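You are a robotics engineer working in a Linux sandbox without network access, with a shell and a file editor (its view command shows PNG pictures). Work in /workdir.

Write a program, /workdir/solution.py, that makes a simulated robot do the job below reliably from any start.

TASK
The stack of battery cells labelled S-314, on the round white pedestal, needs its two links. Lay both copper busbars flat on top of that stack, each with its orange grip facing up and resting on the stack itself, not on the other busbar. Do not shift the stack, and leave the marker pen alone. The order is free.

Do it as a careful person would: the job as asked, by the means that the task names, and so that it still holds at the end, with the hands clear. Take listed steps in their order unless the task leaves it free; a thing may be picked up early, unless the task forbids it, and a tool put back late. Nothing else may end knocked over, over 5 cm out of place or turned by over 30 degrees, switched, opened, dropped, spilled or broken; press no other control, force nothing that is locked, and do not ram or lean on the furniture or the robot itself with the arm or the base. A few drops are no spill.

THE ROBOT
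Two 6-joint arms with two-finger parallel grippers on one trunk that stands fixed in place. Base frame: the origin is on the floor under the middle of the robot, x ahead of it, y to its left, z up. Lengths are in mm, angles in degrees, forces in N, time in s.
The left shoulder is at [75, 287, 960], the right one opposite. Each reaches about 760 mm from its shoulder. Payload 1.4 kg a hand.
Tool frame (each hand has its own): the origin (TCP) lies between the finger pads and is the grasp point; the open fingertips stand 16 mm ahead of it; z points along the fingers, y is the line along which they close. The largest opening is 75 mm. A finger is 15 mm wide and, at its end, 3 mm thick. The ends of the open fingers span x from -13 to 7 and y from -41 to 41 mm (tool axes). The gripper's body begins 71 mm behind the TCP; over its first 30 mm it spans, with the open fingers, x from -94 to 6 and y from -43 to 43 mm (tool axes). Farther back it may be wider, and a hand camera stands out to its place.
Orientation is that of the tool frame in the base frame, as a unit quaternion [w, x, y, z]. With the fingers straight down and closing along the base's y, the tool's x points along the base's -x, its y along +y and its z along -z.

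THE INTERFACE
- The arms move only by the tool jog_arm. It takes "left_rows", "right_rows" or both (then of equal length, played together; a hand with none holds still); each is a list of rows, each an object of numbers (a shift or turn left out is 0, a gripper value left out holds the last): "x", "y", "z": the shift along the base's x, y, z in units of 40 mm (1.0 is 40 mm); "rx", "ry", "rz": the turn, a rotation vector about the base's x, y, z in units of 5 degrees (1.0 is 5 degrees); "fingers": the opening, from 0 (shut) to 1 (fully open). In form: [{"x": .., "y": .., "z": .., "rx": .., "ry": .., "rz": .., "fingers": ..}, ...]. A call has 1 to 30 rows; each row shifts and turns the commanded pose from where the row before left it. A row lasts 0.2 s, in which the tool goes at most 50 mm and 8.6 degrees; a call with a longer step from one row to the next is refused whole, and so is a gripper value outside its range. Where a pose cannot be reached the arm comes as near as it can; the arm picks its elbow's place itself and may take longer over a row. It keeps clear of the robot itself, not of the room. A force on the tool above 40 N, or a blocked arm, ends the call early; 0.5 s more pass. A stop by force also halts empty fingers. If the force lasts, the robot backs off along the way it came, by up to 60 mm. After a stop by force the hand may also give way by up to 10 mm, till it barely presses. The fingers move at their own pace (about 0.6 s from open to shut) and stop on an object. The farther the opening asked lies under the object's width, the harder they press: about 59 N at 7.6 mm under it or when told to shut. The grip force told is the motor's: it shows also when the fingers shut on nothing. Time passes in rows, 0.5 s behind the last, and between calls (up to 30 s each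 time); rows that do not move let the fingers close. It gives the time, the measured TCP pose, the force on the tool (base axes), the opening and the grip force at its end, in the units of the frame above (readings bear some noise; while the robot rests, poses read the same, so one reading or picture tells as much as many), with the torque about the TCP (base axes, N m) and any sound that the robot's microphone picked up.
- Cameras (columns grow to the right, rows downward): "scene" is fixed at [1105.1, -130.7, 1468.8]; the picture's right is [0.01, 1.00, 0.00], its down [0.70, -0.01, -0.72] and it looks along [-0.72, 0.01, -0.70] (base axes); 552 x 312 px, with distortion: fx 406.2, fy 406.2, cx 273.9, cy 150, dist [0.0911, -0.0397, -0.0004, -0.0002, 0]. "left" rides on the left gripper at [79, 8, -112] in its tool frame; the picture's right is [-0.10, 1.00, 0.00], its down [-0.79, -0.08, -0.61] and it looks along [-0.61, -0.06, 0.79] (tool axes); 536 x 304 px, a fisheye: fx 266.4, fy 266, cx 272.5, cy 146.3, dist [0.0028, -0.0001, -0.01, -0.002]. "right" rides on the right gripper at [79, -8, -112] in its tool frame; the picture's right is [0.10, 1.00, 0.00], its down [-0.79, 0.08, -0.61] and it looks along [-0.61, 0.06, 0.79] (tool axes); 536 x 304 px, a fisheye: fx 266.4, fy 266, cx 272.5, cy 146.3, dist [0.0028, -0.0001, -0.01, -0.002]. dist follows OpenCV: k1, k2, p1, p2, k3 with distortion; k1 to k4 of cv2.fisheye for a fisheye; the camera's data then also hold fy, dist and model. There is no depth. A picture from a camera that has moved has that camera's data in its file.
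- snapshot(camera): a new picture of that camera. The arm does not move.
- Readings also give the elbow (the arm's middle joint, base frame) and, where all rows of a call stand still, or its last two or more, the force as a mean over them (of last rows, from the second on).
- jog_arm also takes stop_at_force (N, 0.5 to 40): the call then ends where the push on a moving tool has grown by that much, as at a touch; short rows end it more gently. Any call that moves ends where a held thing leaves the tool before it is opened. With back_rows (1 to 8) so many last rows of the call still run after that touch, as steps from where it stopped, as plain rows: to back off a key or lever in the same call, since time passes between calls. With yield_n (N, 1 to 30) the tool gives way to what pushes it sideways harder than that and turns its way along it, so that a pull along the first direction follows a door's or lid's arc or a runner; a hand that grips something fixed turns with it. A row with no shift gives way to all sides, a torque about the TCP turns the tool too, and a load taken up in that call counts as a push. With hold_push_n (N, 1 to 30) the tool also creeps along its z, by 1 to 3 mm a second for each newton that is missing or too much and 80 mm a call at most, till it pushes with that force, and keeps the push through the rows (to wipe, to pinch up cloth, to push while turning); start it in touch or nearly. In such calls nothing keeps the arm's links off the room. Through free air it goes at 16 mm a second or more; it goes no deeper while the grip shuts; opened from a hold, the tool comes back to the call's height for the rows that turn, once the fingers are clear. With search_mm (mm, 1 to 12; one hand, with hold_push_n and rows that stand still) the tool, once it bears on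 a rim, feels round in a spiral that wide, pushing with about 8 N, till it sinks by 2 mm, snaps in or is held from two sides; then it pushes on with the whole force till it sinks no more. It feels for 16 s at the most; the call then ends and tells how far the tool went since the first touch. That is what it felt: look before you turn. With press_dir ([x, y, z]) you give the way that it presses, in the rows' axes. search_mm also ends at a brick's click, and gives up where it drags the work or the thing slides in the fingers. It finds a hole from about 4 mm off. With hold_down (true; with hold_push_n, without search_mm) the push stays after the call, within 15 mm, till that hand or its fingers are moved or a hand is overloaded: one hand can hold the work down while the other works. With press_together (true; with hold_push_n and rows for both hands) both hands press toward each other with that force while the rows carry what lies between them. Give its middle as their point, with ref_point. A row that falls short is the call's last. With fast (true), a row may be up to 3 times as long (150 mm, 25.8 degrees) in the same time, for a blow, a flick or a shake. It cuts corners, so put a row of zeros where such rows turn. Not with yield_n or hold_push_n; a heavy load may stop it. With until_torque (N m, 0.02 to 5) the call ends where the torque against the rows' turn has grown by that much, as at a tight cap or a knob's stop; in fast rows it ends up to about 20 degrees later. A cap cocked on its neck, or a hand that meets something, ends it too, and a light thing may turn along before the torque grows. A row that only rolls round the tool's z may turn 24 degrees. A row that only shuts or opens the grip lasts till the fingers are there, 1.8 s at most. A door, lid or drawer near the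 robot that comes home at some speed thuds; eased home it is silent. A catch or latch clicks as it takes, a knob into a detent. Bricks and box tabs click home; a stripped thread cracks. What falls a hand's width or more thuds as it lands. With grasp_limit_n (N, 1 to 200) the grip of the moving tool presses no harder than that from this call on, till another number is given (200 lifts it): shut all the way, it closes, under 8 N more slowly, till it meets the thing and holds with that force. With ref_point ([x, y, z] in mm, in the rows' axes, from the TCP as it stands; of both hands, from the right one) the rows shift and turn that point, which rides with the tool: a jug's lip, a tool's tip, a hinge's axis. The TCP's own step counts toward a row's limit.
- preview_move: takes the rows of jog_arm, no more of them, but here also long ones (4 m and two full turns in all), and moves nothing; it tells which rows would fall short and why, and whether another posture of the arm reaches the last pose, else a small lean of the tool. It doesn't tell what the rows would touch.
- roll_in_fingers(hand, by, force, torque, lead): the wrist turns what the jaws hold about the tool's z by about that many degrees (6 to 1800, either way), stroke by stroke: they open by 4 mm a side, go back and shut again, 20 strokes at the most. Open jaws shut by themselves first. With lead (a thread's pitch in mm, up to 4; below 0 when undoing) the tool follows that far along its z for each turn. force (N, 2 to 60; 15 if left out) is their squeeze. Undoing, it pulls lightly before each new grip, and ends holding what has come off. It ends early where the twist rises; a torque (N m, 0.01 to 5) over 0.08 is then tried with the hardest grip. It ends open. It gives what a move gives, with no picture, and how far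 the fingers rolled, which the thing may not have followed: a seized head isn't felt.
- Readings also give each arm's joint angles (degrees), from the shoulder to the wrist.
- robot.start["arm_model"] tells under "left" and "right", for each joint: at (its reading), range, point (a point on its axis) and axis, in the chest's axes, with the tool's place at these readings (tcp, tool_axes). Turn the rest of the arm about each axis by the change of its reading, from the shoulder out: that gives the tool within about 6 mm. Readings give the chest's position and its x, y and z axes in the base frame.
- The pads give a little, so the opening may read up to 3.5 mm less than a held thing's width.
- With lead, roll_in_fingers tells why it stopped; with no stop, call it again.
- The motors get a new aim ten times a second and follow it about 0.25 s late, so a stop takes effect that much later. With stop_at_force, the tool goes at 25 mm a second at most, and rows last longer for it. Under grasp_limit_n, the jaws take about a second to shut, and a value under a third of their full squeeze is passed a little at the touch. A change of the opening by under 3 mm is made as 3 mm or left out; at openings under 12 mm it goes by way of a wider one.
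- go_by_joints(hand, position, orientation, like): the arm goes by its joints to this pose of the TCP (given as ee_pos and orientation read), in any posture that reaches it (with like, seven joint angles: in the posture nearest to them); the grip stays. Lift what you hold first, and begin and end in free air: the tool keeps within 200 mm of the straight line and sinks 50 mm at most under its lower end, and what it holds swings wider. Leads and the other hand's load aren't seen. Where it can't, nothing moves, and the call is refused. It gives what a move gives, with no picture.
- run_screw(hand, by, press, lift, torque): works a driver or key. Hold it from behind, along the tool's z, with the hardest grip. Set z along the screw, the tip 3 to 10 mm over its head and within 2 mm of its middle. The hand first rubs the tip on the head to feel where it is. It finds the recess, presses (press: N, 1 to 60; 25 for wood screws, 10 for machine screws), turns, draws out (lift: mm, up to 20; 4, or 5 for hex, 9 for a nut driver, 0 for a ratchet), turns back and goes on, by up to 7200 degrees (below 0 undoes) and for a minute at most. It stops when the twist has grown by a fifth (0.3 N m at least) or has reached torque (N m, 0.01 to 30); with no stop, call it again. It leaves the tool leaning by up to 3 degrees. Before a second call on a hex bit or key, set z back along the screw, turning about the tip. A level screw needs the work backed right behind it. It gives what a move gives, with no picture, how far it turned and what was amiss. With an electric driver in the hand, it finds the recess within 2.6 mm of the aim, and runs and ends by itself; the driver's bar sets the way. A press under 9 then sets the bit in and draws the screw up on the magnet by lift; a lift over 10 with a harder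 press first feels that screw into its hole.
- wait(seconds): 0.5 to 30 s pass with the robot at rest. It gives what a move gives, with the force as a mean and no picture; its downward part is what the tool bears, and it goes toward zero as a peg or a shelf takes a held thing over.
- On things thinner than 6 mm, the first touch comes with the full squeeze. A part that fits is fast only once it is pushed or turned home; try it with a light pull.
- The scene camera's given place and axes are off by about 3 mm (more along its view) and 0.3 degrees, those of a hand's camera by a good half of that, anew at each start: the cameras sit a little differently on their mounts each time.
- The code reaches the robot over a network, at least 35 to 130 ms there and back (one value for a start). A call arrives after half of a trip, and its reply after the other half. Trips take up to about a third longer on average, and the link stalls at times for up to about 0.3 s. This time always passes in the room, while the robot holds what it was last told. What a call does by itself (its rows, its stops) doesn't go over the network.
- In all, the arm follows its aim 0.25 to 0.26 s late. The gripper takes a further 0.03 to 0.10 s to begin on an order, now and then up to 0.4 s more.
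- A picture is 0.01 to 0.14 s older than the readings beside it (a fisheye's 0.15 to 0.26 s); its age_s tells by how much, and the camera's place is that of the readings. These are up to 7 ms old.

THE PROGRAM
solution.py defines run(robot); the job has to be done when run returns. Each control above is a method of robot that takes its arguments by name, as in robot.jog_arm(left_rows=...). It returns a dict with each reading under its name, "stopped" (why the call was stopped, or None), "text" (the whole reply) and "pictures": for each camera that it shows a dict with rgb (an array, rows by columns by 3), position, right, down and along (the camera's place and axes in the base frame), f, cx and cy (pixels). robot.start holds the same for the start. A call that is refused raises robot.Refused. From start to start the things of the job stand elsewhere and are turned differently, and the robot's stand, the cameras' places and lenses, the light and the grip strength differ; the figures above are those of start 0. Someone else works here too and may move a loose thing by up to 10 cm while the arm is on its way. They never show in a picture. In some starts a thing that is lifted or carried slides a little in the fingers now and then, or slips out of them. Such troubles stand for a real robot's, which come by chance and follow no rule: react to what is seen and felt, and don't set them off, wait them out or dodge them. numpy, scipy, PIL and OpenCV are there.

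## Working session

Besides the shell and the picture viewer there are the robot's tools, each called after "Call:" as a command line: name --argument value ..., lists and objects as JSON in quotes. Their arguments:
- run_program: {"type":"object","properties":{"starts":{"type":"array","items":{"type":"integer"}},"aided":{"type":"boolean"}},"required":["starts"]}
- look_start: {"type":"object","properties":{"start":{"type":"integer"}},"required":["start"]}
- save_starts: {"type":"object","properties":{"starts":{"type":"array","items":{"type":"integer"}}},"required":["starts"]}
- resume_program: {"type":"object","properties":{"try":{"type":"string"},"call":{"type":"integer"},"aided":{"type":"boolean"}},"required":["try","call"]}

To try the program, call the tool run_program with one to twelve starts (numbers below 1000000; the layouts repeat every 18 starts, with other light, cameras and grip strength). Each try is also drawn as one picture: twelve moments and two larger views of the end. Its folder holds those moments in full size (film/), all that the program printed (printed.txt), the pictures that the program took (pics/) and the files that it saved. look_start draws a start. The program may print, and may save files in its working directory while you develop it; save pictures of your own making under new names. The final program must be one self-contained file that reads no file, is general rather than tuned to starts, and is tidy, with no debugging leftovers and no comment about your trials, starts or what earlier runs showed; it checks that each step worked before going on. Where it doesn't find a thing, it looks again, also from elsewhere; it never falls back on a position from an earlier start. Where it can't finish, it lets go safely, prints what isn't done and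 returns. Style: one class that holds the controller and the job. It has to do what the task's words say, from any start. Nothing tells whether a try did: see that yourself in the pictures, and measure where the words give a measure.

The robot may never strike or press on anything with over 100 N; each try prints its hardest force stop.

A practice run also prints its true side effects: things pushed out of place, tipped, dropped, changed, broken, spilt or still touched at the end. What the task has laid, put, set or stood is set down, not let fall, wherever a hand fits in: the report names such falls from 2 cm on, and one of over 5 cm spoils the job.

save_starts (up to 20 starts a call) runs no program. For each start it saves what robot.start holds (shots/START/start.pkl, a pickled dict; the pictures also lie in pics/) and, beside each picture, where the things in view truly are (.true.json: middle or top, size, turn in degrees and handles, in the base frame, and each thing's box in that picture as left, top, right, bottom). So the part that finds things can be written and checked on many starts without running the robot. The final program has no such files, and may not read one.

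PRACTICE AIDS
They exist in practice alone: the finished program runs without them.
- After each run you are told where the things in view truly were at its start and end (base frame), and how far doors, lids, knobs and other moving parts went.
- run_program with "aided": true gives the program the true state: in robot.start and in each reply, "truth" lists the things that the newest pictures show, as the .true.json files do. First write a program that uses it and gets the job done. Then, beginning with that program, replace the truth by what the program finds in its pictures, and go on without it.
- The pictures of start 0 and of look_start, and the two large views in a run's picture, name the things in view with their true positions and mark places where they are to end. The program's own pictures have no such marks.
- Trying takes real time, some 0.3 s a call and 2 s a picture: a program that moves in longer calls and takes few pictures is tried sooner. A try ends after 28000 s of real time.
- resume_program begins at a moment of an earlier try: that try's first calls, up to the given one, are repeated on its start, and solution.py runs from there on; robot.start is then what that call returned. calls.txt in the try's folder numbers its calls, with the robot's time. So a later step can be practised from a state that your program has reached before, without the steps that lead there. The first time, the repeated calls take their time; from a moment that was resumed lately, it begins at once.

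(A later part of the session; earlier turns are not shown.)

```bash
cd /workdir && cat src/4_job.py
```

```text
class Setback(Exception):
    """A step did not go as planned; the job looks again and goes on from there."""


class BusbarJob:
    """The controller of the two arms, and the job that they do."""

    def __init__(self, robot):
        self.robot, self.state = robot, robot.start
        self.aim = {hand: self.pose(hand) for hand in HANDS}        # the commanded poses
        self.sense = {hand: np.zeros(6) for hand in HANDS}          # the way each joint last went
        self.resting = set()
        self.world = Record(view=None, pedestal=None, stack=None, pen=None, bars=[], failures=[])
        self.hold = None                                            # the busbar in hand, in the tool frame
        self.layer = None                                           # the hand that works on the stack
        self.offset = {hand: Record(p=np.zeros(3), yaw=0.0, measured=False) for hand in HANDS}  # see plan_slot
        self.corrected = None                                       # a busbar whose roll a hand camera has put right
        self.before_fall = None                                     # the other busbars, while one lies as it fell

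    # Moving

    def pose(self, hand):
        w, x, y, z = self.state[hand + "_orientation"]
        return np.array(self.state[hand + "_ee_pos"], float), Rotation.from_quat([x, y, z, w]).as_matrix()

    def width(self, hand):
        return self.state[hand + "_gripper_width"]

    @staticmethod
    def dead_band(q):
        """How far each joint stays behind its aim, held by its friction."""
        return np.array([0.2, max(0.5, 0.3 + 0.85 * np.sin(np.radians(q[1]))), 0.5, 0.5, 0.3, 0.3])

    def command(self, hand, aims, opening=None):
        """Lead the commanded pose through these aims, and let the arm settle."""
        rows, last = [], self.aim[hand]
        for aim in aims:
            row = np.r_[(aim[0] - last[0]) / 40, rotation_vector(aim[1] @ last[1].T) / 5]
            pieces = int(max(np.linalg.norm(row[:3]) / 1.2, np.linalg.norm(row[3:]) / 1.65)) + 1
            rows += [dict(zip(("x", "y", "z", "rx", "ry", "rz"), (row / pieces).tolist())) for _ in range(pieces)]
            last = aim
        rows.append({"x": 0.0})
        if opening is not None:
            rows[0]["fingers"] = float(opening / FULL_OPENING)
        self.resting.discard(hand)
        for first in range(0, len(rows), 30):
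            self.state = self.robot.jog_arm(**{hand + "_rows": rows[first:first + 30]})
            if self.state["stopped"]:
                self.aim[hand], self.sense[hand] = self.pose(hand), np.zeros(6)
                raise Setback(self.state["stopped"])
        self.aim[hand] = last

    def move(self, hand, poses, step, opening=None):
        """Go through these poses by step a row, aiming ahead by each joint's dead band."""
        p, R = self.pose(hand)
        q, sense, aims = inverse_kinematics(hand, p, R)[0], self.sense[hand], []
        for goal_p, goal_R in poses:
            shift, spin = goal_p - p, rotation_vector(goal_R @ R.T)
            count = int(max(np.linalg.norm(shift) / step, np.linalg.norm(spin) / 6.0)) + 1
            for part in np.arange(1, count + 1) / count:
                before, q = q, inverse_kinematics(hand, p + part * shift, from_rotation_vector(part * spin) @ R)[0]
                q = np.clip(q, JOINT_LOW, JOINT_HIGH)
                sense = np.clip(sense + (q - before) / 0.15, -1, 1)
                aims.append(forward_kinematics(hand, q + sense * self.dead_band(q)))
            p, R = goal_p, goal_R
        self.sense[hand] = sense
        self.command(hand, aims, opening)

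    def lift(self, hand, height):
        p, R = self.pose(hand)
        self.move(hand, [(p + height * UP, R)], step=9.0)

    def travel(self, hand, p, R, opening=None, by_way_of=None):
        """Go to a pose in free air: an empty hand high above everything, a loaded one just clear of it."""
        outline, things, headroom, lowest = hand_outline(FULL_OPENING), [], HEADROOM, CRUISE_Z
        loaded = self.hold is not None and self.hold.hand == hand
        if loaded:
            outline = np.vstack([outline, carried(BAR_OUTLINE, self.hold.p, self.hold.R)])
            things, headroom, lowest = obstacles(self.world), HEADROOM + self.hold.sag, PEDESTAL_Z
        poses = [self.pose(hand)]
        for goal in filter(None, (by_way_of, (p, R))):
            poses += route(hand, poses[-1], goal, outline, things, headroom, lowest)
        self.move(hand, poses[1:] + [(p, R)], step=22.0 if loaded else 35.0, opening=opening)
        reached = forward_kinematics(hand, inverse_kinematics(hand, p, R)[0])[0]
        if np.linalg.norm(self.pose(hand)[0] - reached) > 25:
            raise Setback(f"the {hand} hand did not get where it was sent")

    def rest(self):
        """Put the hands away in front of their shoulders."""
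        for hand in HANDS:
            if hand not in self.resting:
                self.travel(hand, FOOT[hand] + (230.0, 0.0, 70.0), lean(0.0, 20.0))
                self.resting.add(hand)

    def touch_down(self, hand, p, R, start, step=4.0, steps=2):
        """Lower the hand from start above this pose till it no longer follows for so many steps; then ease the push."""
        self.move(hand, [(p + start * UP, R)], step=8.0)
        heights = [self.pose(hand)[0][2]]
        self.lift(hand, -step)
        for _ in np.arange(start, -35, -step):
            heights.append(self.pose(hand)[0][2])
            if len(heights) > steps and heights[-1 - steps] - heights[-1] < 0.35 * step * steps:
                self.command(hand, [self.pose(hand)])
                self.sense[hand] = np.zeros(6)
                return
            self.command(hand, [(self.aim[hand][0] - step * UP, self.aim[hand][1])])
        raise Setback("the hand met nothing where it was to touch down")

    # Looking

    def look(self, camera):
        """A new view, with the pixels marked that a working hand covers."""
        view = make_view(self.robot.snapshot(camera=camera)["pictures"][camera])
        if camera in HANDS:
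            view.covered = view.grey < 0.3 * view.level
            return view
        for hand in set(HANDS) - self.resting:
            outline = hand_outline(FULL_OPENING)
            if self.hold is not None and self.hold.hand == hand:
                outline = np.vstack([outline, carried(BAR_OUTLINE * (1.2, 1.8, 1), self.hold.p, self.hold.R)])
            view.covered |= grow(outline_mask(view, carried(outline, *self.pose(hand))), 5)
        return view

    def search(self, finder, name):
        """Look again with the scene camera, then from several places with each hand's, till the finder has a result."""
        found = finder(self.look("scene"))
        for hand in ("right", "left"):
            for swing in (25.0, 45.0, 5.0):
                if found is None:
                    heading = -np.sign(FOOT[hand][1]) * swing
                    self.travel(hand, FOOT[hand] + 400 * direction(heading) + 45 * UP, lean(heading, 12.0), FULL_OPENING)
                    found = finder(self.aligned(self.look(hand)))
            self.rest()
        if found is None:
            raise Setback(f"{name} was not found")
        return found

    def aligned(self, view):
        """A hand camera's view, turned so that it shows the stack or the pedestal where that is known to be."""
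        world, seen, known = self.world, None, None
        view.covered[:] = False
        if world.stack is not None:
            stack = find_stack(view, world.stack.p, 90)
            seen, known = stack and stack.p, world.stack.p
        elif world.pedestal is not None:
            seen, known = find_pedestal(view), world.pedestal
        if seen is not None:
            seen, known = ((v - view.position) / np.linalg.norm(v - view.position) for v in (seen, known))
            view.axes = view.axes @ Rotation.from_rotvec(np.cross(seen, known)).as_matrix().T
        return view

    def survey(self):
        """Find everything anew, with the arms out of the way."""
        def stack_in(view):
            return find_stack(view, world.pedestal, PEDESTAL_RADIUS - 25)

        def loose_bar_in(view):
            bars = find_bars(view, world.pedestal, world.stack)
            return next((bar for bar in bars if bar.p[2] < STACK_Z and bar.seen > 0.5), None)

        world = self.world
        self.rest()
        world.view, world.stack, world.bars = self.look("scene"), None, []
        if world.pedestal is None:
            world.pedestal = find_pedestal(world.view)
        if world.pedestal is None:
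            world.pedestal = self.search(find_pedestal, "the pedestal")
        world.stack = stack_in(world.view) or self.search(stack_in, "the stack")
        world.pen = find_pen(world.view, world.pedestal, world.stack) or world.pen
        world.bars = [bar for bar in find_bars(world.view, world.pedestal, world.stack) if bar.seen > 0.4]
        if len(world.bars) < 2 and all(bar.p[2] == STACK_Z for bar in world.bars):
            world.bars.append(self.search(loose_bar_in, "a busbar"))
        world.bars = [self.corrected if self.corrected and same_place(bar, self.corrected) else bar for bar in world.bars]

    def moved_since_survey(self):
        """Take in what the scene camera shows around a working hand; tell whether something lies elsewhere now."""
        world, view = self.world, self.look("scene")
        stack = fit_stack(view, world.stack.p, world.stack.yaw)
        if stack is None or stack.score < 0.75:
            stack = find_stack(view, world.stack.p, 130)
        moved = bool(stack) and stack.score > 0.8 and not same_place(stack, world.stack)
        if moved:
            world.stack = stack
        pen = find_pen(view, world.pedestal, world.stack)
        if pen and world.pen and not is_hidden(view, world.pen.cap) and np.linalg.norm(pen.cap - world.pen.cap) > 20:
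            world.pen, moved = pen, True
        found = [bar for bar in find_bars(view, world.pedestal, world.stack) if bar.misfit < 0.3 and bar.seen > 0.7]
        new = [bar for bar in found if not any(same_place(bar, old) for old in world.bars)]
        for old in list(world.bars):
            if new and not is_hidden(view, old.p) and not any(same_place(bar, old) for bar in found):
                world.bars = [bar for bar in world.bars if bar is not old] + [new.pop()]
                moved = True
        return moved

    def laid(self):
        """The busbars that lie well on the stack, but for one that has just fallen there."""
        return [bar for bar in self.world.bars if is_laid(self.world, bar)
                and (self.before_fall is None or any(same_place(bar, old) for old in self.before_fall))]

    # Taking a busbar

    def choose_grasp(self):
        """The easiest grasp on any busbar left; one that needs no setting down in between comes first."""
        world, laid = self.world, self.laid()
        loose = [bar for bar in world.bars if not any(bar is other for other in laid)]
        trial = Record(**{**vars(world), "bars": laid})
        costs = {hand: plan_slot(trial, nominal_hold(hand), self.offset[hand]).cost - 10 * (hand == self.layer)
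                 for hand in HANDS}
        self.layer = min(costs, key=costs.get)
        if costs[self.layer] > CROWDED and laid:
            loose = laid
        loose = [bar for bar in loose if bar.p[2] == STACK_Z] or loose
        grasps = [grasp for bar in loose for hand in HANDS for grasp in plan_ways(world, bar, hand)]
        for grasp in grasps:
            grasp.cost += 14 * (grasp.hand != self.layer or not grasp.by_ends)
            grasp.cost += 20 * sum(old.hand == grasp.hand and old.by_ends == grasp.by_ends
                                   and same_place(old.bar, grasp.bar) for old in world.failures)
        grasp = min(grasps, key=lambda grasp: grasp.cost)
        if grasp.cost > 100 and self.before_fall is not None and is_laid(world, grasp.bar):
            self.before_fall = None
            raise Setback("a busbar has to stay where it fell on the stack")
        if not np.isfinite(grasp.cost):
            raise Setback("no hand can reach the busbar")
        return grasp

    def sight(self, grasp, expected, slack, rolls=()):
        """The busbar to be grasped as the hand camera shows it, in the frame of the arm's readings."""
        view, twist = self.look(grasp.hand), expected.R @ grasp.bar_R.T
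        others = [Record(p=expected.p + twist @ (bar.p - grasp.bar.p), R=twist @ bar.R, roll=bar.roll)
                  for bar in self.world.bars if bar is not grasp.bar]
        bar = fit_any_roll(lambda roll: locate_bar(view, expected.p, expected.R, roll, (slack,) * 3 + (4, 4, 8), view.covered, others),
                           grasp.bar.roll, rolls)
        if bar is None or np.linalg.norm(rotation_vector(bar.R @ grasp.bar_R.T)) > 20:
            raise Setback("the busbar is not where it was seen")
        return bar

    def come_near(self, grasp, opening):
        """Bring the hand before the busbar, and check with its camera where and how that lies."""
        self.world.failures.append(grasp)
        self.travel(grasp.hand, viewpoint(grasp.bar.p, grasp.heading, grasp.p, grasp.R)[0], grasp.R, opening)
        if self.moved_since_survey():
            raise Setback("something has been moved")
        bar = self.sight(grasp, Record(p=grasp.bar.p, R=grasp.bar_R), 20, ROLLS)
        if bar.roll != grasp.bar.roll:
            self.world.failures.pop()
            self.corrected = Record(**{**vars(grasp.bar), "roll": bar.roll, "R": grasp.bar_R, "yaw": bearing(grasp.bar_R[:, 0])})
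            raise Setback("the busbar lies another way up than it seemed from afar")
        return bar

    def guided(self, grasp, bar, shift):
        """The arm's reading that has the hand shifted so from its planned pose, going by the busbar as seen."""
        p, twist = self.pose(grasp.hand)[0], bar.R @ grasp.bar_R.T
        return within_reach(grasp.hand, p + grasp.p - grasp.bar.p + shift - (p - bar.p) @ twist, twist @ grasp.R)

    def push(self, push):
        """Stroke a busbar with shut fingers; the next survey tells what came of it."""
        hand, (start, touch, end) = push.hand, push.stroke
        bar = self.come_near(push, FULL_OPENING)
        self.move(hand, [self.guided(push, bar, shift) for shift in (start + 35 * UP, start, touch)], step=6.0, opening=0.0)
        p, R = self.pose(hand)
        self.move(hand, [(p + end - touch, R), (p + end - touch + 35 * UP, R)], step=6.0)

    def approach(self, grasp):
        """Guide the open fingers round the grip by the hand camera; gives the busbar as last seen.

        On the stack the camera ends up below the top, so there it looks from higher up and the last way is felt.
        """
        hand, ahead, wanted = grasp.hand, direction(grasp.heading), grasp.p - grasp.bar.p
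        too_low = viewpoint(grasp.bar.p, grasp.heading, grasp.p, grasp.R)[1]
        bar = self.come_near(grasp, OPENING[grasp.by_ends])
        for touching in (False, True) * 3:
            p, twist = self.pose(hand)[0], bar.R @ grasp.bar_R.T
            goal = self.guided(grasp, bar, -2 * ahead if touching else (22 + too_low) * UP - 12 * ahead)
            if touching:
                self.touch_down(hand, *goal, start=10.0 if too_low else 3.0, step=3.5, steps=1)
            else:
                self.move(hand, [goal], step=10.0)
            shift = self.pose(hand)[0] - p
            bar.p = bar.p + shift - twist @ shift
            if not (touching and too_low):
                bar = self.sight(grasp, bar, 10)
            (p, R), twist = self.pose(hand), bar.R @ grasp.bar_R.T
            miss = ((p + R @ FINGERTIP - bar.p) @ twist - wanted - grasp.R @ FINGERTIP) @ turn("Z", grasp.heading)
            if touching and np.all(np.abs(miss) < ((6.5, 8, 7.5) if grasp.by_ends else (9, 8, 9.5))):
                return bar
        raise Setback("the fingers did not get round the grip")

    def take(self, grasp):
        """Grasp a busbar and lift it."""
        hand = grasp.hand
        bar = self.approach(grasp)
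        self.command(hand, [], opening=0.0)
        if abs(self.width(hand) - 2 * GRIP_HALF[0 if grasp.by_ends else 1]) > 7:
            raise Setback("the fingers did not close on the grip")
        self.world.failures.pop()
        self.before_fall = self.corrected = None
        p, R = self.pose(hand)
        twist = R.T @ turn("Z", bar.yaw) @ bar.R.T @ R      # the hand's true axes in those that are read
        self.hold = Record(hand=hand, by_ends=grasp.by_ends, roll=bar.roll, width=self.width(hand), taken_at=(p, R), setbacks=0,
                           p=twist @ ((bar.p - p) @ R * (1, 0, 1)), R=twist @ R.T @ bar.R,
                           twist=twist, sag=bar.p[2] - grasp.bar.p[2])
        if not self.offset[hand].measured:
            self.offset[hand].p = 0.7 * (bar.p - grasp.bar.p) * (1, 1, 0) + 5 * UP
        self.world.bars = [other for other in self.world.bars if other is not grasp.bar]
        self.lift(hand, HEADROOM)
        self.check_hold()

    def check_grip(self):
        if abs(self.width(self.hold.hand) - self.hold.width) > 8:
            raise Setback("the busbar has slipped")

    def check_hold(self):
        """Measure how the busbar sits in the fingers now."""
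        self.check_grip()
        hold = self.hold
        view, (p, R) = self.look(hold.hand), self.pose(hold.hand)
        R = R @ hold.twist.T
        bar = locate_bar(view, p + R @ hold.p, R @ hold.R, hold.roll, (8, 8, 8, 10, 10, 10), view.covered)
        if bar:
            hold.p, hold.R = (bar.p - p) @ R, R.T @ bar.R

    # Setting it down

    def release_pose(self, target, above=0.0, level=False):
        """The arm's reading that has the held busbar at or above its target."""
        hold, offset = self.hold, self.offset[self.hold.hand]
        place, yaw = target.p + (hold.sag + above) * UP, target.yaw
        if target.p[2] > PEDESTAL_Z:
            place, yaw = place + offset.p, yaw + offset.yaw
        return release_poses(hold, place, yaw, tilt_of(hold.R) if level else target.tilt)

    def hover(self, plan):
        """Carry the busbar, level as far as the arm allows, to above the place that plan gives; plan anew on changes."""
        hand = self.hold.hand
        for _ in range(3):
            target = plan()
            if not np.isfinite(target.cost):
                raise Setback("there is no place for the busbar within reach")
            p, R = self.release_pose(target, HEADROOM)
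            level = drawn_back(hand, *self.release_pose(target, HEADROOM, level=True))
            direct = self.hold.roll or np.linalg.norm(p - self.pose(hand)[0]) < 80
            self.travel(hand, p, R, by_way_of=None if direct else level)
            before = self.hold.R
            self.check_hold()
            if not self.moved_since_survey() and np.linalg.norm(rotation_vector(self.hold.R @ before.T)) < 10:
                return target
        raise Setback("things do not stay where they were seen")

    def let_go(self):
        """Open the fingers on the busbar that has been set down, and lift them off it."""
        hand, self.hold = self.hold.hand, None
        self.command(hand, [], opening=min(self.width(hand) + 18, FULL_OPENING))
        self.lift(hand, 30.0)

    def set_aside(self):
        """Set the busbar down grip up on the pedestal, where the laying hand can take it by its ends."""
        hand = self.hold.hand
        spot = self.hover(lambda: plan_spot(self.world, self.hold, self.layer, self.pose(hand)[0]))
        self.touch_down(hand, *self.release_pose(spot), start=24.0 if self.hold.roll else 12.0)
        self.let_go()

    def put_back(self):
        """Set whatever the fingers hold down where it was taken, however it hangs in them."""
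        hand, (p, R) = self.hold.hand, self.hold.taken_at
        self.lift(hand, 25.0)
        self.travel(hand, p + 60 * UP, R)
        self.touch_down(hand, p, R, start=48.0)
        self.let_go()

    def measure_held(self, slot):
        """Where the scene camera shows that the busbar, touching the stack, will come to lie."""
        view, (p, R), offset = self.look("scene"), self.pose(self.hold.hand), self.offset[self.hold.hand]
        bar = Record(p=p + R @ self.hold.p - offset.p, R=turn("Z", -offset.yaw) @ R @ self.hold.R)
        fingers, height = view.covered & (view.grey < 0.45 * view.level), slot.p[2]
        for _ in range(2):
            origin = np.r_[bar.p[:2], height - settling(bar.R)[2]]
            bar = locate_bar(view, origin, bar.R, 0, (14, 14, 0, 0, 0, 10), fingers, self.world.bars)
            if bar is None:
                raise Setback("the held busbar was not seen on the stack")
            place = bar.p + settling(bar.R)
            height = bearing_height(self.world.stack, place, bar.yaw)
        return Record(p=place, yaw=bar.yaw)

    def correct(self, slot, bar):
        """Take the held busbar's miss of its slot into the offset; gives how much it matters."""
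        miss, turned = (bar.p - slot.p) * (1, 1, 0), wrap(bar.yaw - slot.yaw)
        offset = self.offset[self.hold.hand]
        offset.p, offset.yaw, offset.measured = offset.p - miss, offset.yaw - turned, True
        return np.hypot(miss @ direction(slot.yaw + 90), 0.7 * miss @ direction(slot.yaw)) + 0.5 * abs(turned)

    def lay(self):
        """Set the busbar on the stack, and let go once the scene camera shows it in its slot."""
        hand, offset, slot = self.hold.hand, self.offset[self.hold.hand], None
        for allowed in (3.5, 4.0, 4.5, 5.5, 7.0, 9.0):
            if slot is None or inverse_kinematics(hand, *self.release_pose(slot))[1] > LONGEST_STRETCH + 1:
                slot = self.hover(lambda: plan_slot(self.world, self.hold, offset))
            self.move(hand, [self.release_pose(slot, 25.0)], step=10.0)
            p, R = self.release_pose(slot)
            self.touch_down(hand, p, R, start=12.0)
            self.check_grip()
            offset.p[2] += self.pose(hand)[0][2] - p[2]
            if self.correct(slot, self.measure_held(slot)) < allowed:
                return self.let_go()
            self.lift(hand, 25.0)
        raise Setback("the busbar did not come to its slot")

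    # The job

    def recover(self, giving_up=False):
        """After a setback: put back a busbar that is held badly or keeps failing, and free the fingers."""
        hold = self.hold
        if hold is not None:
            self.command(hold.hand, [], opening=0.0)
            if self.width(hold.hand) > EMPTY_WIDTH:
                hold.setbacks += 1
                if giving_up or hold.setbacks > 1 or abs(self.width(hold.hand) - hold.width) > 8:
                    self.put_back()
                return
            self.hold, self.before_fall = None, self.world.bars
        for hand in set(HANDS) - self.resting:
            if EMPTY_WIDTH < self.width(hand) < 55:
                self.command(hand, [], opening=self.width(hand) + 18)

    def step(self):
        """Do the next thing that is needed; gives True once both busbars are seen in place."""
        if self.hold is None:
            self.survey()
            if len(self.laid()) == 2:
                return True
            grasp = self.choose_grasp()
            if grasp.stroke is not None:
                self.push(grasp)
                return False
            self.take(grasp)
        if self.hold.hand == self.layer and self.hold.by_ends:
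            self.lay()
        else:
            self.set_aside()
        return False

    def give_up(self, reason):
        """Leave everything safe, and tell what is not done."""
        try:
            self.recover(giving_up=True)
            self.rest()
        except (Setback, self.robot.Refused) as setback:
            print(f"The hands could not be put away: {setback}.")
        print(f"Not done: {2 - len(self.laid())} of the two busbars not seen lying on the stack ({reason}).")

    def work(self):
        setbacks = []
        for _ in range(MOST_STEPS):
            try:
                if setbacks:
                    self.recover()
                if self.step():
                    print("Both busbars lie on the stack.")
                    return
                setbacks = []
            except (Setback, self.robot.Refused) as setback:
                print(f"Setback: {setback}.")
                setbacks.append(str(setback))
                if setbacks.count(setbacks[-1]) > 4:
                    break
        self.give_up(setbacks[-1] if setbacks else "it took too many tries")


def run(robot):
    BusbarJob(robot).work()
```

```bash
cd /workdir && ls runs | tail -8 && cat dev/build.sh dev/debug.py dev/sum.py && for d in runs/028_*; do echo == $d; cat $d/printed.txt | head -30; done
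```

```text
022_start22
023_start4
024_start22
025_start22
026_start4
027_start4
028_start0
028_start7
#!/bin/bash
cd /workdir; cat src/0_head.py src/1_geom.py src/2_vision.py src/3_plan.py src/4_job.py > solution.py
[ "$1" = debug ] && cat dev/debug.py >> solution.py
python3 -c "import ast;ast.parse(open('solution.py').read())" && wc -l solution.py


# ---- development wrapper ----
import functools
np.set_printoptions(precision=1, suppress=True, linewidth=200)
import builtins
def _log(*a):
    with open('log.txt','a') as f: builtins.print(*a,file=f)
def print(*a):
    builtins.print(*[str(x)[:90] for x in a]); _log(*a)
def _truth(job):
    T = job.state.get('truth') or []
    return ' '.join(f"[{t['centre'][0]:.0f} {t['centre'][1]:.0f} {t['centre'][2]:.0f} y{t['yaw']:.0f} t{t['tilt']}]" for t in T if 'bus' in t['name'])
def _wrap(name, show):
    f = getattr(BusbarJob, name)
    @functools.wraps(f)
    def g(self, *a, **k):
        r = f(self, *a, **k)
        _log(f"{self.state['time']:.0f} {name}", show(self, r, *a), _truth(self))
        return r
    setattr(BusbarJob, name, g)
def _bar(b): return 'None' if b is None else f"{b.p} y{b.yaw:.0f} r{b.roll} m{b.misfit:.2f} s{b.seen:.2f}"
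def _tilt(R): return np.degrees(np.arccos(-R[2, 2]))
def _sight(s, b, g, *a):
    p, R = s.pose(g.hand); tw = b.R @ g.bar_R.T
    miss = ((p + R @ FINGERTIP - b.p) @ tw - (g.p - g.bar.p) - g.R @ FINGERTIP) @ turn('Z', g.heading)
    return f"d{b.p - g.bar.p} E{rotation_vector(tw) @ turn('Z', g.heading)} miss{miss} r{b.roll} m{b.misfit:.2f} str{inverse_kinematics(g.hand, p, R)[1]:.0f}"
_wrap('survey', lambda s, r: f"stack {s.world.stack.p[:2]} y{s.world.stack.yaw:.0f} " + ' | '.join(_bar(b) + (f" mg{margin_on_stack(s.world.stack, carried(BAR_OUTLINE, b.p, b.R)).min():.0f}" + f" way{seating(s.world.stack, b.p[None], np.array([b.yaw]))[0].ravel()} laid={is_laid(s.world, b)}" if b.p[2] > 800 else '') for b in s.world.bars))
_wrap('choose_grasp', lambda s, g: f"{g.hand} ends={g.by_ends} cost {g.cost:.0f} head {g.heading:.0f} tilt {_tilt(g.R):.0f} layer {s.layer}")
_wrap('sight', _sight)
_wrap('check_hold', lambda s, r: f"{s.hold.p} rot{rotation_vector(s.hold.R @ nominal_hold('left').R.T)} w{s.state[s.hold.hand + '_gripper_width']}")
_wrap('hover', lambda s, t, *a: f"{t.p} y{t.yaw:.0f} tilt {t.tilt:.0f} cost {t.cost:.0f} err {s.pose(s.hold.hand)[0] - s.release_pose(t)[0] - HEADROOM * UP}")
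_wrap('touch_down', lambda s, r, h, p, R, *a: f"err {s.pose(h)[0] - p} str{inverse_kinematics(h, p, R)[1]:.0f}")
_wrap('correct', lambda s, r, slot, b: f"{r:.1f} {b.p[:2] - slot.p[:2]} off {s.offset[s.hold.hand].p} {s.offset[s.hold.hand].yaw:.1f} tilt {slot.tilt}")
_wrap('push', lambda s, r, g: f'{g.stroke.ravel()}')
_cmd = BusbarJob.command
def _c(self, hand, aims, opening=None):
    import sys
    _cmd(self, hand, aims, opening)
    qa = inverse_kinematics(hand, *self.aim[hand])[0]
    q = inverse_kinematics(hand, *self.pose(hand))[0]
    f, names = sys._getframe(1), []
    while f and len(names) < 5: names.append(f.f_code.co_name); f = f.f_back
    with open('cmd.txt', 'a') as o: builtins.print(f"{self.state['time']:.0f}", '/'.join(n for n in names if n != 'g'), hand, 'p', self.pose(hand)[0], 'lead', self.aim[hand][0] - self.pose(hand)[0], 'q', q, 'qa-q', (qa - q)[1:4], 'F', self.state[hand + '_contact_force'], _truth(self), file=o)
BusbarJob.command = _c
_wrap('let_go', lambda s, r: '')
_wrap('put_back', lambda s, r: '')
_wrap('search', lambda s, r, f, n: f'{n} {getattr(r, "p", r)}')
import sys,glob,re
for d in sorted(glob.glob(f'/workdir/runs/{sys.argv[1]}'+('' if '_' in sys.argv[1] else '_*')),key=lambda d:int(d.split('start')[1])):
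    L=open((glob.glob(d+'/**/log.txt',recursive=True)+[d+'/printed.txt'])[0]).read().splitlines()
    print('==',d.split('/')[-1],'lines',len(L))
    for l in L:
        if len(sys.argv)>2 and re.search(sys.argv[2],l) or l.startswith(('Setback','Both','Not','Trace','  File')) or 'Error' in l: print('  ',l[:210])
== runs/028_start0
Setback: the busbar lies another way up than it seemed from afar.
Setback: the busbar lies another way up than it seemed from afar.
Setback: stopped in row 5 (right hand): the held thing left the tool; the commanded pose i
Both busbars lie on the stack.
== runs/028_start7
Setback: the busbar lies another way up than it seemed from afar.
Setback: stopped in row 9 (left hand): the held thing left the tool; the commanded pose is
Setback: stopped in row 5 (left hand): the held thing left the tool; the commanded pose is
Setback: the busbar lies another way up than it seemed from afar.
Both busbars lie on the stack.
```

```bash
cd /workdir && for d in runs/028_*; do echo == $d; cut -c1-220 $d/log.txt | head -120; done
```

```text
== runs/028_start0
6 survey stack [ 763.  -103.7] y161 [501.6 133.5 770. ] y58 r0 m0.08 s1.17 | [ 618.2 -151.8  770. ] y112 r0 m0.09 s1.01 [622 -148 777 y113 t0] [506 136 777 y58 t0]
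6 choose_grasp right ends=True cost 0 head 382 tilt 45 layer right [622 -148 777 y113 t0] [506 136 777 y58 t0]
14 sight d[ 9.9 14.7  5. ] E[-2.8 -3.   2.9] miss[-66.    5.3  41.4] r0 m0.03 str389 [622 -148 777 y113 t0] [506 136 777 y58 t0]
16 sight d[11.2 22.   3.3] E[-6.2 -4.8  1.5] miss[-20.3  -5.6  19.7] r0 m0.01 str424 [622 -148 777 y113 t0] [506 136 777 y58 t0]
20 touch_down err [ 3.9 -2.   9.9] str429 [622 -148 777 y113 t0] [506 136 777 y58 t0]
20 sight d[11.  20.8  4.8] E[-5.3 -4.2  1.7] miss[-1.3 -2.8  7. ] r0 m0.01 str428 [622 -148 777 y113 t0] [506 136 777 y58 t0]
23 check_hold [-5.2  4.  42.7] rot[-72.2  -1.5 -58.8] w24.1 [622 -148 777 y113 t0] [504 132 805 y60 t1]
30 check_hold [-5.5  2.5 41.4] rot[-73.2   4.6 -56.3] w24.1 [622 -148 777 y113 t0] [489 -50 839 y-45 t109]
30 hover [496. -48. 770.] y132 tilt -61 cost 32 err [-2.2  1.5 -5.7] [622 -148 777 y113 t0] [489 -50 839 y-45 t109]
38 touch_down err [-0.2  0.7  0.9] str481 [622 -148 777 y113 t0] [490 -51 811 y-48 t110]
40 let_go  [622 -148 777 y113 t0] [474 -32 777 y-48 t180]
STAGED [622 -148 777 y113 t0] [474 -32 777 y-48 t180]
48 survey stack [ 763.  -103.8] y161 [462.9 -32.2 770. ] y133 r0 m0.15 s1.03 | [ 618.2 -151.7  770. ] y112 r0 m0.09 s1.01 [622 -148 777 y113 t0] [474 -32 777 y-48 t180]
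48 choose_grasp right ends=True cost 0 head 382 tilt 45 layer right [622 -148 777 y113 t0] [474 -32 777 y-48 t180]
55 sight d[8.8 6.6 2. ] E[-5.1  2.4  3.1] miss[-63.7   0.8  39.4] r0 m0.05 str370 [622 -148 777 y113 t0] [474 -32 777 y-48 t180]
58 sight d[8.3 6.  1.3] E[-5.2  2.3  3.3] miss[-12.   -0.2  23.4] r0 m0.06 str425 [622 -148 777 y113 t0] [474 -32 777 y-48 t180]
61 touch_down err [3.5 1.7 5.2] str430 [623 -148 777 y112 t0] [474 -32 777 y-48 t180]
61 sight d[8.8 7.4 1.8] E[-5.1  1.3  2. ] miss[2.1 0.  5.2] r0 m0.10 str430 [623 -148 777 y112 t0] [474 -32 777 y-48 t180]
64 check_hold [14.1  2.4 18.6] rot[-3.1  1.2  4.7] w42.9 [619 -149 806 y112 t1] [474 -32 777 y-48 t180]
70 check_hold [14.3  2.5 17.7] rot[-4.4  0.6  4.6] w42.9 [761 -100 902 y80 t38] [474 -32 777 y-48 t180]
70 hover [ 753.2 -102.2  861. ] y-99 tilt 82 cost 18 err [-0.8  0.2 -6.6] [761 -100 902 y80 t38] [474 -32 777 y-48 t180]
76 touch_down err [-0.4 -0.3  0.9] str494 [761 -101 874 y78 t38] [474 -32 777 y-48 t180]
76 correct 9.2 [ 7.3 -3. ] off [-1.2  8.2  5.9] 2.8 tilt 82.0 [761 -101 874 y78 t38] [474 -32 777 y-48 t180]
83 touch_down err [-1.  -1.1 -0.2] str483 [753 -97 874 y81 t39] [474 -32 777 y-48 t180]
83 correct 2.4 [-1.1  1.4] off [-0.1  6.7  5.7] 4.6 tilt 82.0 [753 -97 874 y81 t39] [474 -32 777 y-48 t180]
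86 let_go  [757 -97 868 y81 t0] [474 -32 777 y-48 t180]
93 survey stack [ 762.8 -103.8] y161 [ 753.8 -100.2  863.5] y81 r0 m0.07 s1.15 mg13 way[ 14.8 -34.8 -39.4] laid=True | [463.  -32.3 770. ] y133 r0 m0.15 s1.03 [757 -97 868 y81 t0] [474 -32 777 y-48 t180]
93 choose_grasp right ends=True cost 0 head 403 tilt 45 layer right [757 -97 868 y81 t0] [474 -32 777 y-48 t180]
98 sight d[18.5  9.5  1.3] E[-4.  -0.2  2.5] miss[-70.7   7.2  43.6] r180 m0.05 str281 [757 -97 868 y81 t0] [474 -32 777 y-48 t180]
Setback: the busbar lies another way up than it seemed from afar.
104 survey stack [ 762.9 -103.8] y161 [ 753.8 -100.2  863.5] y80 r0 m0.08 s1.15 mg13 way[ 14.8 -34.7 -39.5] laid=True | [463.  -32.3 770. ] y-47 r180 m0.15 s1.03 [757 -97 868 y81 t0] [474 -32 777 y-48 t180]
104 choose_grasp left ends=False cost 24 head -47 tilt 45 layer right [757 -97 868 y81 t0] [474 -32 777 y-48 t180]
110 sight d[ 17.  -14.1   3.9] E[-0.  -1.5 -1.5] miss[-72.4  -7.3  43. ] r180 m0.02 str289 [757 -97 868 y81 t0] [474 -32 777 y-48 t180]
113 sight d[ 18.8 -19.    2.3] E[ 0.8 -2.  -2.1] miss[-18.3   3.4  21.2] r180 m0.01 str338 [757 -97 868 y81 t0] [474 -32 777 y-48 t180]
117 touch_down err [1.6 0.4 4.5] str349 [757 -97 868 y81 t0] [474 -32 777 y-48 t180]
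117 sight d[ 19.3 -18.9   3. ] E[ 1.2 -2.  -1.7] miss[-1.9  1.6  3.3] r180 m0.02 str348 [757 -97 868 y81 t0] [474 -32 777 y-48 t180]
119 check_hold [-7.2  0.2 33.9] rot[-66.5   4.5 -65.3] w23.9 [757 -97 868 y81 t0] [471 -30 807 y-48 t179]
127 check_hold [ 0.3 -3.4 32.9] rot[-67.5  11.8 -55.7] w23.9 [757 -97 868 y81 t0] [482 42 844 y-103 t72]
130 check_hold [-5.1 -3.  37. ] rot[-64.6   4.1 -61.3] w23.9 [757 -97 868 y81 t0] [497 65 845 y-120 t81]
130 hover [496.  52. 770.] y84 tilt -54 cost 36 err [  1.4   0.4 -10.3] [757 -97 868 y81 t0] [497 65 845 y-120 t81]
140 touch_down err [-1.5 -0.4 -5.4] str442 [757 -97 868 y81 t0] [495 65 816 y-114 t80]
142 let_go  [757 -97 868 y81 t0] [486 -16 777 y59 t180]
148 survey stack [ 762.8 -103.8] y161 [ 753.8 -100.2  863.5] y81 r0 m0.07 s1.15 mg13 way[ 14.8 -34.8 -39.4] laid=True | [487.1 -22.  770. ] y60 r90 m0.09 s1.04 [757 -97 868 y81 t0] [486 -16 777 y59 t180]
148 choose_grasp right ends=None cost 18 head 53 tilt 45 layer right [757 -97 868 y81 t0] [486 -16 777 y59 t180]
154 sight d[ 5.4 12.8 -0.6] E[-1.4 -1.7  1.2] miss[-62.   -3.9  49.4] r180 m0.03 str319 [757 -97 868 y81 t0] [486 -16 777 y59 t180]
Setback: the busbar lies another way up than it seemed from afar.
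160 survey stack [ 762.8 -103.8] y161 [ 753.8 -100.3  863.5] y80 r0 m0.07 s1.15 mg13 way[ 14.9 -34.8 -39.6] laid=True | [487.1 -22.  770. ] y60 r180 m0.09 s1.04 [757 -97 868 y81 t0] [486 -16 777 y59 t180]
160 choose_grasp right ends=False cost 26 head 60 tilt 45 layer right [757 -97 868 y81 t0] [486 -16 777 y59 t180]
166 sight d[ 4.7 13.4 -1.2] E[-2.5 -1.   2.4] miss[-62.2  -1.9  47.5] r180 m0.03 str312 [757 -97 868 y81 t0] [486 -16 777 y59 t180]
169 sight d[ 5.5 18.7 -1. ] E[-4.3 -1.4  2.8] miss[-17.4  -3.3  20.3] r180 m0.02 str338 [757 -97 868 y81 t0] [486 -16 777 y59 t180]
172 touch_down err [ 5.2 -1.3  7. ] str341 [757 -97 868 y81 t0] [486 -16 777 y59 t180]
172 sight d[ 5.4 20.3 -0.8] E[-4.3 -1.8  2.1] miss[-2.  -6.4  6.6] r180 m0.02 str343 [757 -97 868 y81 t0] [486 -16 777 y59 t180]
175 check_hold [-9.1  3.9 42. ] rot[-69.9  -1.2 -63.6] w24.3 [757 -97 868 y81 t0] [487 -19 807 y64 t179]
181 check_hold [-12.4   1.6  43.9] rot[-66.8  -1.2 -60.5] w23.8 [757 -97 868 y81 t0] [493 -71 834 y-32 t72]
181 hover [496. -68. 770.] y132 tilt -65 cost 30 err [  0.3  -0.5 -10. ] [757 -97 868 y81 t0] [493 -71 834 y-32 t72]
188 touch_down err [ 2.2 -0.5  5.2] str476 [757 -97 868 y81 t0] [492 -72 815 y-46 t70]
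191 let_go  [757 -97 868 y81 t0] [483 -61 777 y-47 t0]
199 survey stack [ 762.8 -103.8] y161 [ 753.8 -100.2  863.5] y80 r0 m0.08 s1.15 mg13 way[ 14.9 -34.8 -39.5] laid=True | [477.8 -64.6 770. ] y134 r0 m0.08 s1.02 [757 -97 868 y81 t0] [483 -61 777 y-47 t0]
199 choose_grasp right ends=True cost 1 head 404 tilt 45 layer right [757 -97 868 y81 t0] [483 -61 777 y-47 t0]
205 sight d[10.2  9.4  1.4] E[-4.6  3.2  2.2] miss[-64.1  -0.4  39.7] r0 m0.05 str284 [757 -97 868 y81 t0] [483 -61 777 y-47 t0]
207 sight d[10.7  9.   0.9] E[-4.7  3.6  2.3] miss[-10.9  -0.9  25.3] r0 m0.04 str339 [757 -97 868 y81 t0] [483 -61 777 y-47 t0]
211 touch_down err [5.7 0.3 4.5] str344 [757 -97 868 y81 t0] [484 -61 777 y-48 t0]
211 sight d[10.8  9.   1.3] E[-4.5  2.4  1.2] miss[ 4.  -2.5  4.8] r0 m0.05 str346 [757 -97 868 y81 t0] [484 -61 777 y-48 t0]
214 check_hold [14.6  2.3 18.3] rot[-3.6 -1.2  3.4] w42.8 [757 -97 868 y81 t0] [483 -64 808 y-47 t1]
Setback: stopped in row 5 (right hand): the held thing left the tool; the commanded pose is now the measured one.
222 survey stack [ 762.8 -103.8] y161 [ 753.8 -100.3  863.5] y80 r0 m0.08 s1.15 mg13 way[ 14.8 -34.8 -39.5] laid=True | [528.2 -70.9 770. ] y133 r0 m0.08 s1.03 [757 -97 868 y81 t0] [533 -68 777 y-48 t0]
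222 choose_grasp right ends=True cost 1 head 403 tilt 45 layer right [757 -97 868 y81 t0] [533 -68 777 y-48 t0]
228 sight d[10.7  8.8  1.1] E[-4.4  2.1  3. ] miss[-66.3   1.8  41. ] r0 m0.09 str324 [757 -97 868 y81 t0] [533 -68 777 y-48 t0]
231 sight d[10.2  8.8  0.6] E[-4.4  2.7  3. ] miss[-11.6  -2.1  21.7] r0 m0.12 str377 [757 -97 868 y81 t0] [533 -68 777 y-48 t0]
234 touch_down err [ 5.3 -0.3  4.3] str383 [757 -97 868 y81 t0] [535 -67 777 y-48 t0]
234 sight d[11.4  9.2  1.4] E[-4.5  1.5  2.8] miss[ 1.7 -2.8  4.2] r0 m0.20 str384 [757 -97 868 y81 t0] [535 -67 777 y-48 t0]
238 check_hold [13.1  2.  19.1] rot[-3.8  0.7  2.5] w42.8 [757 -97 868 y81 t0] [534 -70 807 y-48 t1]
244 check_hold [14.3  2.1 17.9] rot[-4.  -1.   2.9] w42.8 [757 -97 868 y81 t0] [712 -91 904 y-103 t25]
244 hover [712.  -90.9 866. ] y-104 tilt 70 cost 10 err [-2.3 -1.9 -9. ] [757 -97 868 y81 t0] [712 -91 904 y-103 t25]
250 touch_down err [ 2.6 -1.9 -0.7] str484 [757 -97 868 y81 t0] [717 -89 878 y-103 t27]
250 correct 5.8 [ 3.9 -2.8] off [-4.   9.5  5. ] 2.3 tilt 70.0 [757 -97 868 y81 t0] [717 -89 878 y-103 t27]
258 touch_down err [-0.6 -4.6  0.3] str487 [757 -97 868 y81 t0] [709 -88 878 y-106 t27]
258 correct 5.4 [-3.8 -2. ] off [-0.2 11.5  5.3] 5.4 tilt 70.0 [757 -97 868 y81 t0] [709 -88 878 y-106 t27]
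265 touch_down err [-1.4 -2.1 -0.3] str484 [757 -97 868 y81 t0] [712 -83 878 y-102 t26]
265 correct 3.8 [-1.1  3.6] off [1. 8. 5.] 3.8 tilt 70.0 [757 -97 868 y81 t0] [712 -83 878 y-102 t26]
268 let_go  [757 -97 868 y81 t0] [712 -83 873 y-103 t0]
274 survey stack [ 762.7 -103.5] y161 [ 753.7 -100.2  863.5] y81 r0 m0.07 s1.15 mg13 way[ 14.8 -34.9 -39.4] laid=True | [706.2 -86.5 863.5] y77 r0 m0.09 s1.10 mg-2 way[-32.1   7.6 -24.4] laid=True [757 -97 868 y81 t0] [7
Both busbars lie on the stack.
== runs/028_start7
6 survey stack [682.2 -59.8] y80 [530.4  74.  770. ] y122 r0 m0.07 s1.01 | [596.4 107.8 770. ] y158 r0 m0.08 s1.09 [530 72 777 y-60 t0] [596 107 777 y158 t0]
6 choose_grasp left ends=True cost 9 head 392 tilt 45 layer left [530 72 777 y-60 t0] [596 107 777 y158 t0]
13 sight d[ 13.7 -11.    6. ] E[ 0.2 -5.   3. ] miss[-63.1   9.6  48.7] r0 m0.01 str334 [530 72 777 y-60 t0] [596 107 777 y158 t0]
15 sight d[ 9.9 -9.8  7.4] E[-1.3 -5.   2.7] miss[-10.6  -2.4  16. ] r0 m0.01 str361 [530 72 777 y-60 t0] [596 107 777 y158 t0]
19 touch_down err [ 0.8 -1.2  5.6] str368 [530 72 777 y-60 t0] [596 107 777 y158 t0]
19 sight d[ 9.  -7.5  8.4] E[-2.  -4.5  2.6] miss[-0.1 -2.9  3.4] r0 m0.01 str368 [530 72 777 y-60 t0] [596 107 777 y158 t0]
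22 check_hold [-5.7  2.7 36.2] rot[-71.9   1.  -61.2] w24.1 [530 72 777 y-60 t0] [592 106 806 y160 t1]
30 check_hold [-1.8  3.5 35.6] rot[-74.9   2.5 -55.3] w24.0 [530 72 777 y-60 t0] [510 204 851 y94 t109]
30 hover [504. 196. 770.] y84 tilt -61 cost 26 err [-1.2 -0.7 -0.4] [530 72 777 y-60 t0] [510 204 851 y94 t109]
40 touch_down err [-5.   0.4 -5.8] str455 [530 72 777 y-60 t0] [505 205 811 y85 t110]
42 let_go  [530 72 777 y-60 t0] [499 221 777 y118 t180]
STAGED [530 72 777 y-60 t0] [499 221 777 y118 t180]
49 survey stack [682.2 -59.8] y80 [530.5  73.9 770. ] y122 r0 m0.07 s1.01 | [495.1 228.8 770. ] y120 r0 m0.16 s1.06 [530 72 777 y-60 t0] [499 221 777 y118 t180]
49 choose_grasp left ends=True cost 5 head 390 tilt 45 layer left [530 72 777 y-60 t0] [499 221 777 y118 t180]
55 sight d[  6.6 -11.1   4.9] E[-3.3  0.7  0.9] miss[-49.4  10.1  40.9] r180 m0.06 str297 [530 72 777 y-60 t0] [499 221 777 y118 t180]
Setback: the busbar lies another way up than it seemed from afar.
60 survey stack [682.2 -59.8] y80 [530.5  73.9 770. ] y122 r0 m0.07 s1.00 | [495.1 228.8 770. ] y-60 r180 m0.16 s1.06 [530 72 777 y-60 t0] [499 221 777 y118 t180]
60 choose_grasp left ends=True cost 9 head 392 tilt 45 layer left [530 72 777 y-60 t0] [499 221 777 y118 t180]
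67 sight d[  0.1 -11.    4.6] E[-4.4  3.3 -0.2] miss[-48.5   5.9  38.8] r0 m0.09 str429 [530 72 777 y-60 t0] [499 221 777 y118 t180]
70 sight d[ 1.  -8.5  5.1] E[-4.5  3.4 -0.4] miss[-13.2   2.   21.9] r0 m0.09 str427 [530 72 777 y-60 t0] [499 221 777 y118 t180]
74 touch_down err [ 4.  -2.4  2.1] str427 [531 72 777 y-60 t0] [499 221 777 y118 t180]
74 sight d[ 0.9 -8.6  4.9] E[-4.2  2.4 -0.6] miss[ 1.6 -2.6  2.7] r0 m0.17 str429 [531 72 777 y-60 t0] [499 221 777 y118 t180]
78 check_hold [10.9  4.  18.4] rot[-4.   0.3  3.2] w42.9 [529 73 808 y-60 t1] [499 221 777 y118 t180]
Setback: stopped in row 9 (left hand): the held thing left the tool; the commanded pose is now the measured one.
88 survey stack [682.2 -59.8] y80 [495.1 228.9 770. ] y120 r0 m0.16 s1.06 | [558.6  35.4 770. ] y98 r0 m0.11 s0.59 [557 33 777 y-84 t0] [499 221 777 y118 t180]
88 choose_grasp left ends=True cost 4 head 368 tilt 45 layer left [557 33 777 y-84 t0] [499 221 777 y118 t180]
96 sight d[-0.8 -9.8  8.1] E[-4.   1.7 -1. ] miss[-49.7   5.8  33.6] r0 m0.13 str404 [557 33 777 y-84 t0] [499 221 777 y118 t180]
99 sight d[-0.9 -8.2  7.2] E[-3.9  1.6 -0.9] miss[-11.4   0.8  22.7] r0 m0.14 str423 [557 33 777 y-84 t0] [499 221 777 y118 t180]
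103 touch_down err [ 0.6 -0.4  2.5] str427 [558 33 777 y-85 t0] [499 221 777 y118 t180]
103 sight d[-1.3 -8.6  7.9] E[-3.6  0.5 -1.7] miss[-0.1  1.3  2.2] r0 m0.22 str425 [558 33 777 y-85 t0] [499 221 777 y118 t180]
Setback: stopped in row 5 (left hand): the held thing left the tool; the commanded pose is now the measured one.
114 survey stack [682.2 -59.8] y80 [495.1 228.9 770. ] y119 r0 m0.16 s1.06 | [548.1  41.4 770. ] y98 r0 m0.07 s0.86 [547 39 777 y-83 t0] [499 221 777 y118 t180]
114 choose_grasp left ends=True cost 4 head 368 tilt 45 layer left [547 39 777 y-83 t0] [499 221 777 y118 t180]
121 sight d[ -0.9 -10.6   8.2] E[-4.   1.4 -0.4] miss[-48.    6.4  35.9] r0 m0.15 str394 [547 39 777 y-83 t0] [499 221 777 y118 t180]
124 sight d[-1.1 -8.6  7.6] E[-3.6  1.7  0.3] miss[-10.4  -0.5  23.2] r0 m0.16 str412 [547 39 777 y-83 t0] [499 221 777 y118 t180]
129 touch_down err [ 5.  -2.6  2.1] str418 [547 39 777 y-83 t0] [499 221 777 y118 t180]
129 sight d[-2.1 -8.6  7.3] E[-3.1 -1.3 -1. ] miss[ 4.7 -2.4  2.6] r0 m0.20 str419 [547 39 777 y-83 t0] [499 221 777 y118 t180]
133 check_hold [13.3  3.2 16.3] rot[-2.5  4.6  3.7] w42.9 [546 40 808 y-83 t1] [499 221 777 y118 t180]
138 check_hold [11.8  2.3 17.5] rot[-2.4  3.6  3.7] w42.9 [697 -74 899 y-117 t31] [499 221 777 y118 t180]
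138 hover [696.9 -75.6 866. ] y-115 tilt 78 cost 14 err [ 0.2  1.  -9.9] [697 -74 899 y-117 t31] [499 221 777 y118 t180]
146 touch_down err [ 1.9 -1.   4.1] str483 [699 -77 878 y-117 t34] [499 221 777 y118 t180]
146 correct 6.7 [ 4.7 -1.3] off [-6.2 -4.7  9.1] 3.6 tilt 78.0 [699 -77 878 y-117 t34] [499 221 777 y118 t180]
154 touch_down err [-0.2  2.4 -0.2] str480 [691 -73 878 y-113 t32] [499 221 777 y118 t180]
154 correct 4.4 [-2.6  2.7] off [-3.6 -7.4  8.9] 2.0 tilt 78.0 [691 -73 878 y-113 t32] [499 221 777 y118 t180]
162 touch_down err [ 1.2 -1.8 -0.2] str483 [695 -81 878 y-115 t33] [499 221 777 y118 t180]
162 correct 4.8 [ 0.9 -5.1] off [-4.5 -2.3  8.7] 3.1 tilt 78.0 [695 -81 878 y-115 t33] [499 221 777 y118 t180]
170 touch_down err [ 0.3 -1.   0. ] str480 [693 -75 878 y-114 t33] [499 221 777 y118 t180]
170 correct 1.5 [-0.5  1. ] off [-4.  -3.4  8.7] 2.1 tilt 78.0 [693 -75 878 y-114 t33] [499 221 777 y118 t180]
173 let_go  [695 -76 871 y-115 t4] [499 221 777 y118 t180]
181 survey stack [682.4 -60. ] y80 [694.3 -73.4 863.5] y61 r0 m0.06 s1.14 mg17 way[-13.2 -33.4   5.2] laid=True | [495.  228.9 770. ] y120 r0 m0.16 s1.06 [695 -76 871 y-115 t4] [499 221 777 y118 t180]
181 choose_grasp left ends=True cost 5 head 390 tilt 45 layer left [695 -76 871 y-115 t4] [499 221 777 y118 t180]
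186 sight d[  6.3 -11.9   5.2] E[-3.2  0.6  1.4] miss[-51.1  11.2  38.7] r180 m0.06 str296 [695 -76 871 y-115 t4] [499 221 777 y118 t180]
Setback: the busbar lies another way up than it seemed from afar.
192 survey stack [682.5 -60. ] y80 [694.2 -73.4 863.5] y61 r0 m0.06 s1.14 mg17 way[-13.3 -33.3   5.3] laid=True | [495.  228.9 770. ] y-60 r180 m0.16 s1.06 [695 -76 871 y-115 t4] [499 221 777 y118 t180]
192 choose_grasp left ends=False cost 33 head -60 tilt 45 layer left [695 -76 871 y-115 t4] [499 221 777 y118 t180]
198 sight d[ 5.9 -2.3 -0.6] E[ 0.7 -0.8  0.3] miss[-54.7  -3.8  43.9] r180 m0.04 str328 [695 -76 871 y-115 t4] [499 221 777 y118 t180]
200 sight d[ 4.4 -7.4 -0.5] E[-1.8 -2.4  0.3] miss[-14.1   2.7  23. ] r180 m0.07 str332 [695 -76 871 y-115 t4] [499 221 777 y118 t180]
204 touch_down err [3.2 1.9 7.1] str335 [695 -76 871 y-115 t4] [499 221 777 y118 t180]
204 sight d[  4.8 -10.9  -0.5] E[-5.3 -2.5  0.5] miss[-5.9  5.5  7.2] r180 m0.06 str336 [695 -76 871 y-115 t4] [499 221 777 y118 t180]
207 check_hold [-14.9   3.4  47.1] rot[-71.3  -4.3 -56.5] w21.1 [695 -76 871 y-115 t4] [505 221 809 y120 t179]
213 check_hold [-14.7   2.6  52.9] rot[-71.2  -5.  -55.9] w21.0 [695 -76 871 y-115 t4] [485 193 840 y-110 t71]
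213 hover [484. 196. 770.] y240 tilt -62 cost 23 err [ 1.7  5.  -8.8] [695 -76 871 y-115 t4] [485 193 840 y-110 t71]
222 touch_down err [2.2 2.  0.6] str474 [695 -76 871 y-115 t4] [485 190 815 y-109 t70]
225 let_go  [695 -76 871 y-115 t4] [477 171 777 y-112 t0]
233 survey stack [682.4 -60. ] y80 [694.3 -73.4 863.5] y61 r0 m0.06 s1.14 mg17 way[-13.3 -33.4   5.3] laid=True | [478.  172.3 770. ] y68 r0 m0.09 s1.03 [695 -76 871 y-115 t4] [477 171 777 y-112 t0]
233 choose_grasp left ends=True cost 0 head 338 tilt 45 layer left [695 -76 871 y-115 t4] [477 171 777 y-112 t0]
238 sight d[-0.8 -4.2  8.7] E[-1.2  1.8  2. ] miss[-50.5   4.9  35.4] r0 m0.04 str236 [695 -76 871 y-115 t4] [477 171 777 y-112 t0]
240 sight d[-1.2 -5.6  6.3] E[-1.2  2.4  2. ] miss[-11.5   0.9  25.7] r0 m0.04 str278 [695 -76 871 y-115 t4] [477 171 777 y-112 t0]
246 touch_down err [ 7.9 -0.9  1.2] str285 [695 -76 871 y-115 t4] [479 171 777 y-113 t0]
246 sight d[ 0.6 -5.6  6.5] E[-1.3  0.2  1.4] miss[5.7 1.7 1.7] r0 m0.04 str285 [695 -76 871 y-115 t4] [479 171 777 y-113 t0]
250 check_hold [14.9  1.8 13.9] rot[-0.4  2.   1. ] w42.8 [695 -76 871 y-115 t4] [477 174 808 y-112 t1]
256 check_hold [14.7  1.8 12.8] rot[-0.8  2.   1. ] w42.8 [695 -76 871 y-115 t4] [662 -37 908 y-119 t24]
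256 hover [664.8 -40.6 866. ] y-120 tilt 70 cost 7 err [-1.5  1.4 -6.1] [695 -76 871 y-115 t4] [662 -37 908 y-119 t24]
263 touch_down err [ 1.4 -0.7 -2.2] str461 [695 -76 871 y-115 t4] [664 -41 877 y-120 t25]
263 correct 3.1 [ 2.3 -1.8] off [-6.3 -1.6  6.5] 1.6 tilt 70.0 [695 -76 871 y-115 t4] [664 -41 877 y-120 t25]
266 let_go  [695 -76 871 y-115 t4] [667 -43 871 y-118 t4]
272 survey stack [682.3 -59.9] y80 [693.9 -73.2 863.5] y62 r0 m0.05 s1.10 mg17 way[-13.1 -33.5   5.3] laid=True | [666.3 -40.9 863.5] y64 r0 m0.06 s1.05 mg12 way[-18.1 -28.6  11.3] laid=True [695 -76 871 y-115 t4] [667 -
Both busbars lie on the stack.
```

```bash
cd /workdir && dev/build.sh debug && tail -3 solution.py
```

```text
1314 solution.py
_wrap('let_go', lambda s, r: '')
_wrap('put_back', lambda s, r: '')
_wrap('search', lambda s, r, f, n: f'{n} {getattr(r, "p", r)}')
```

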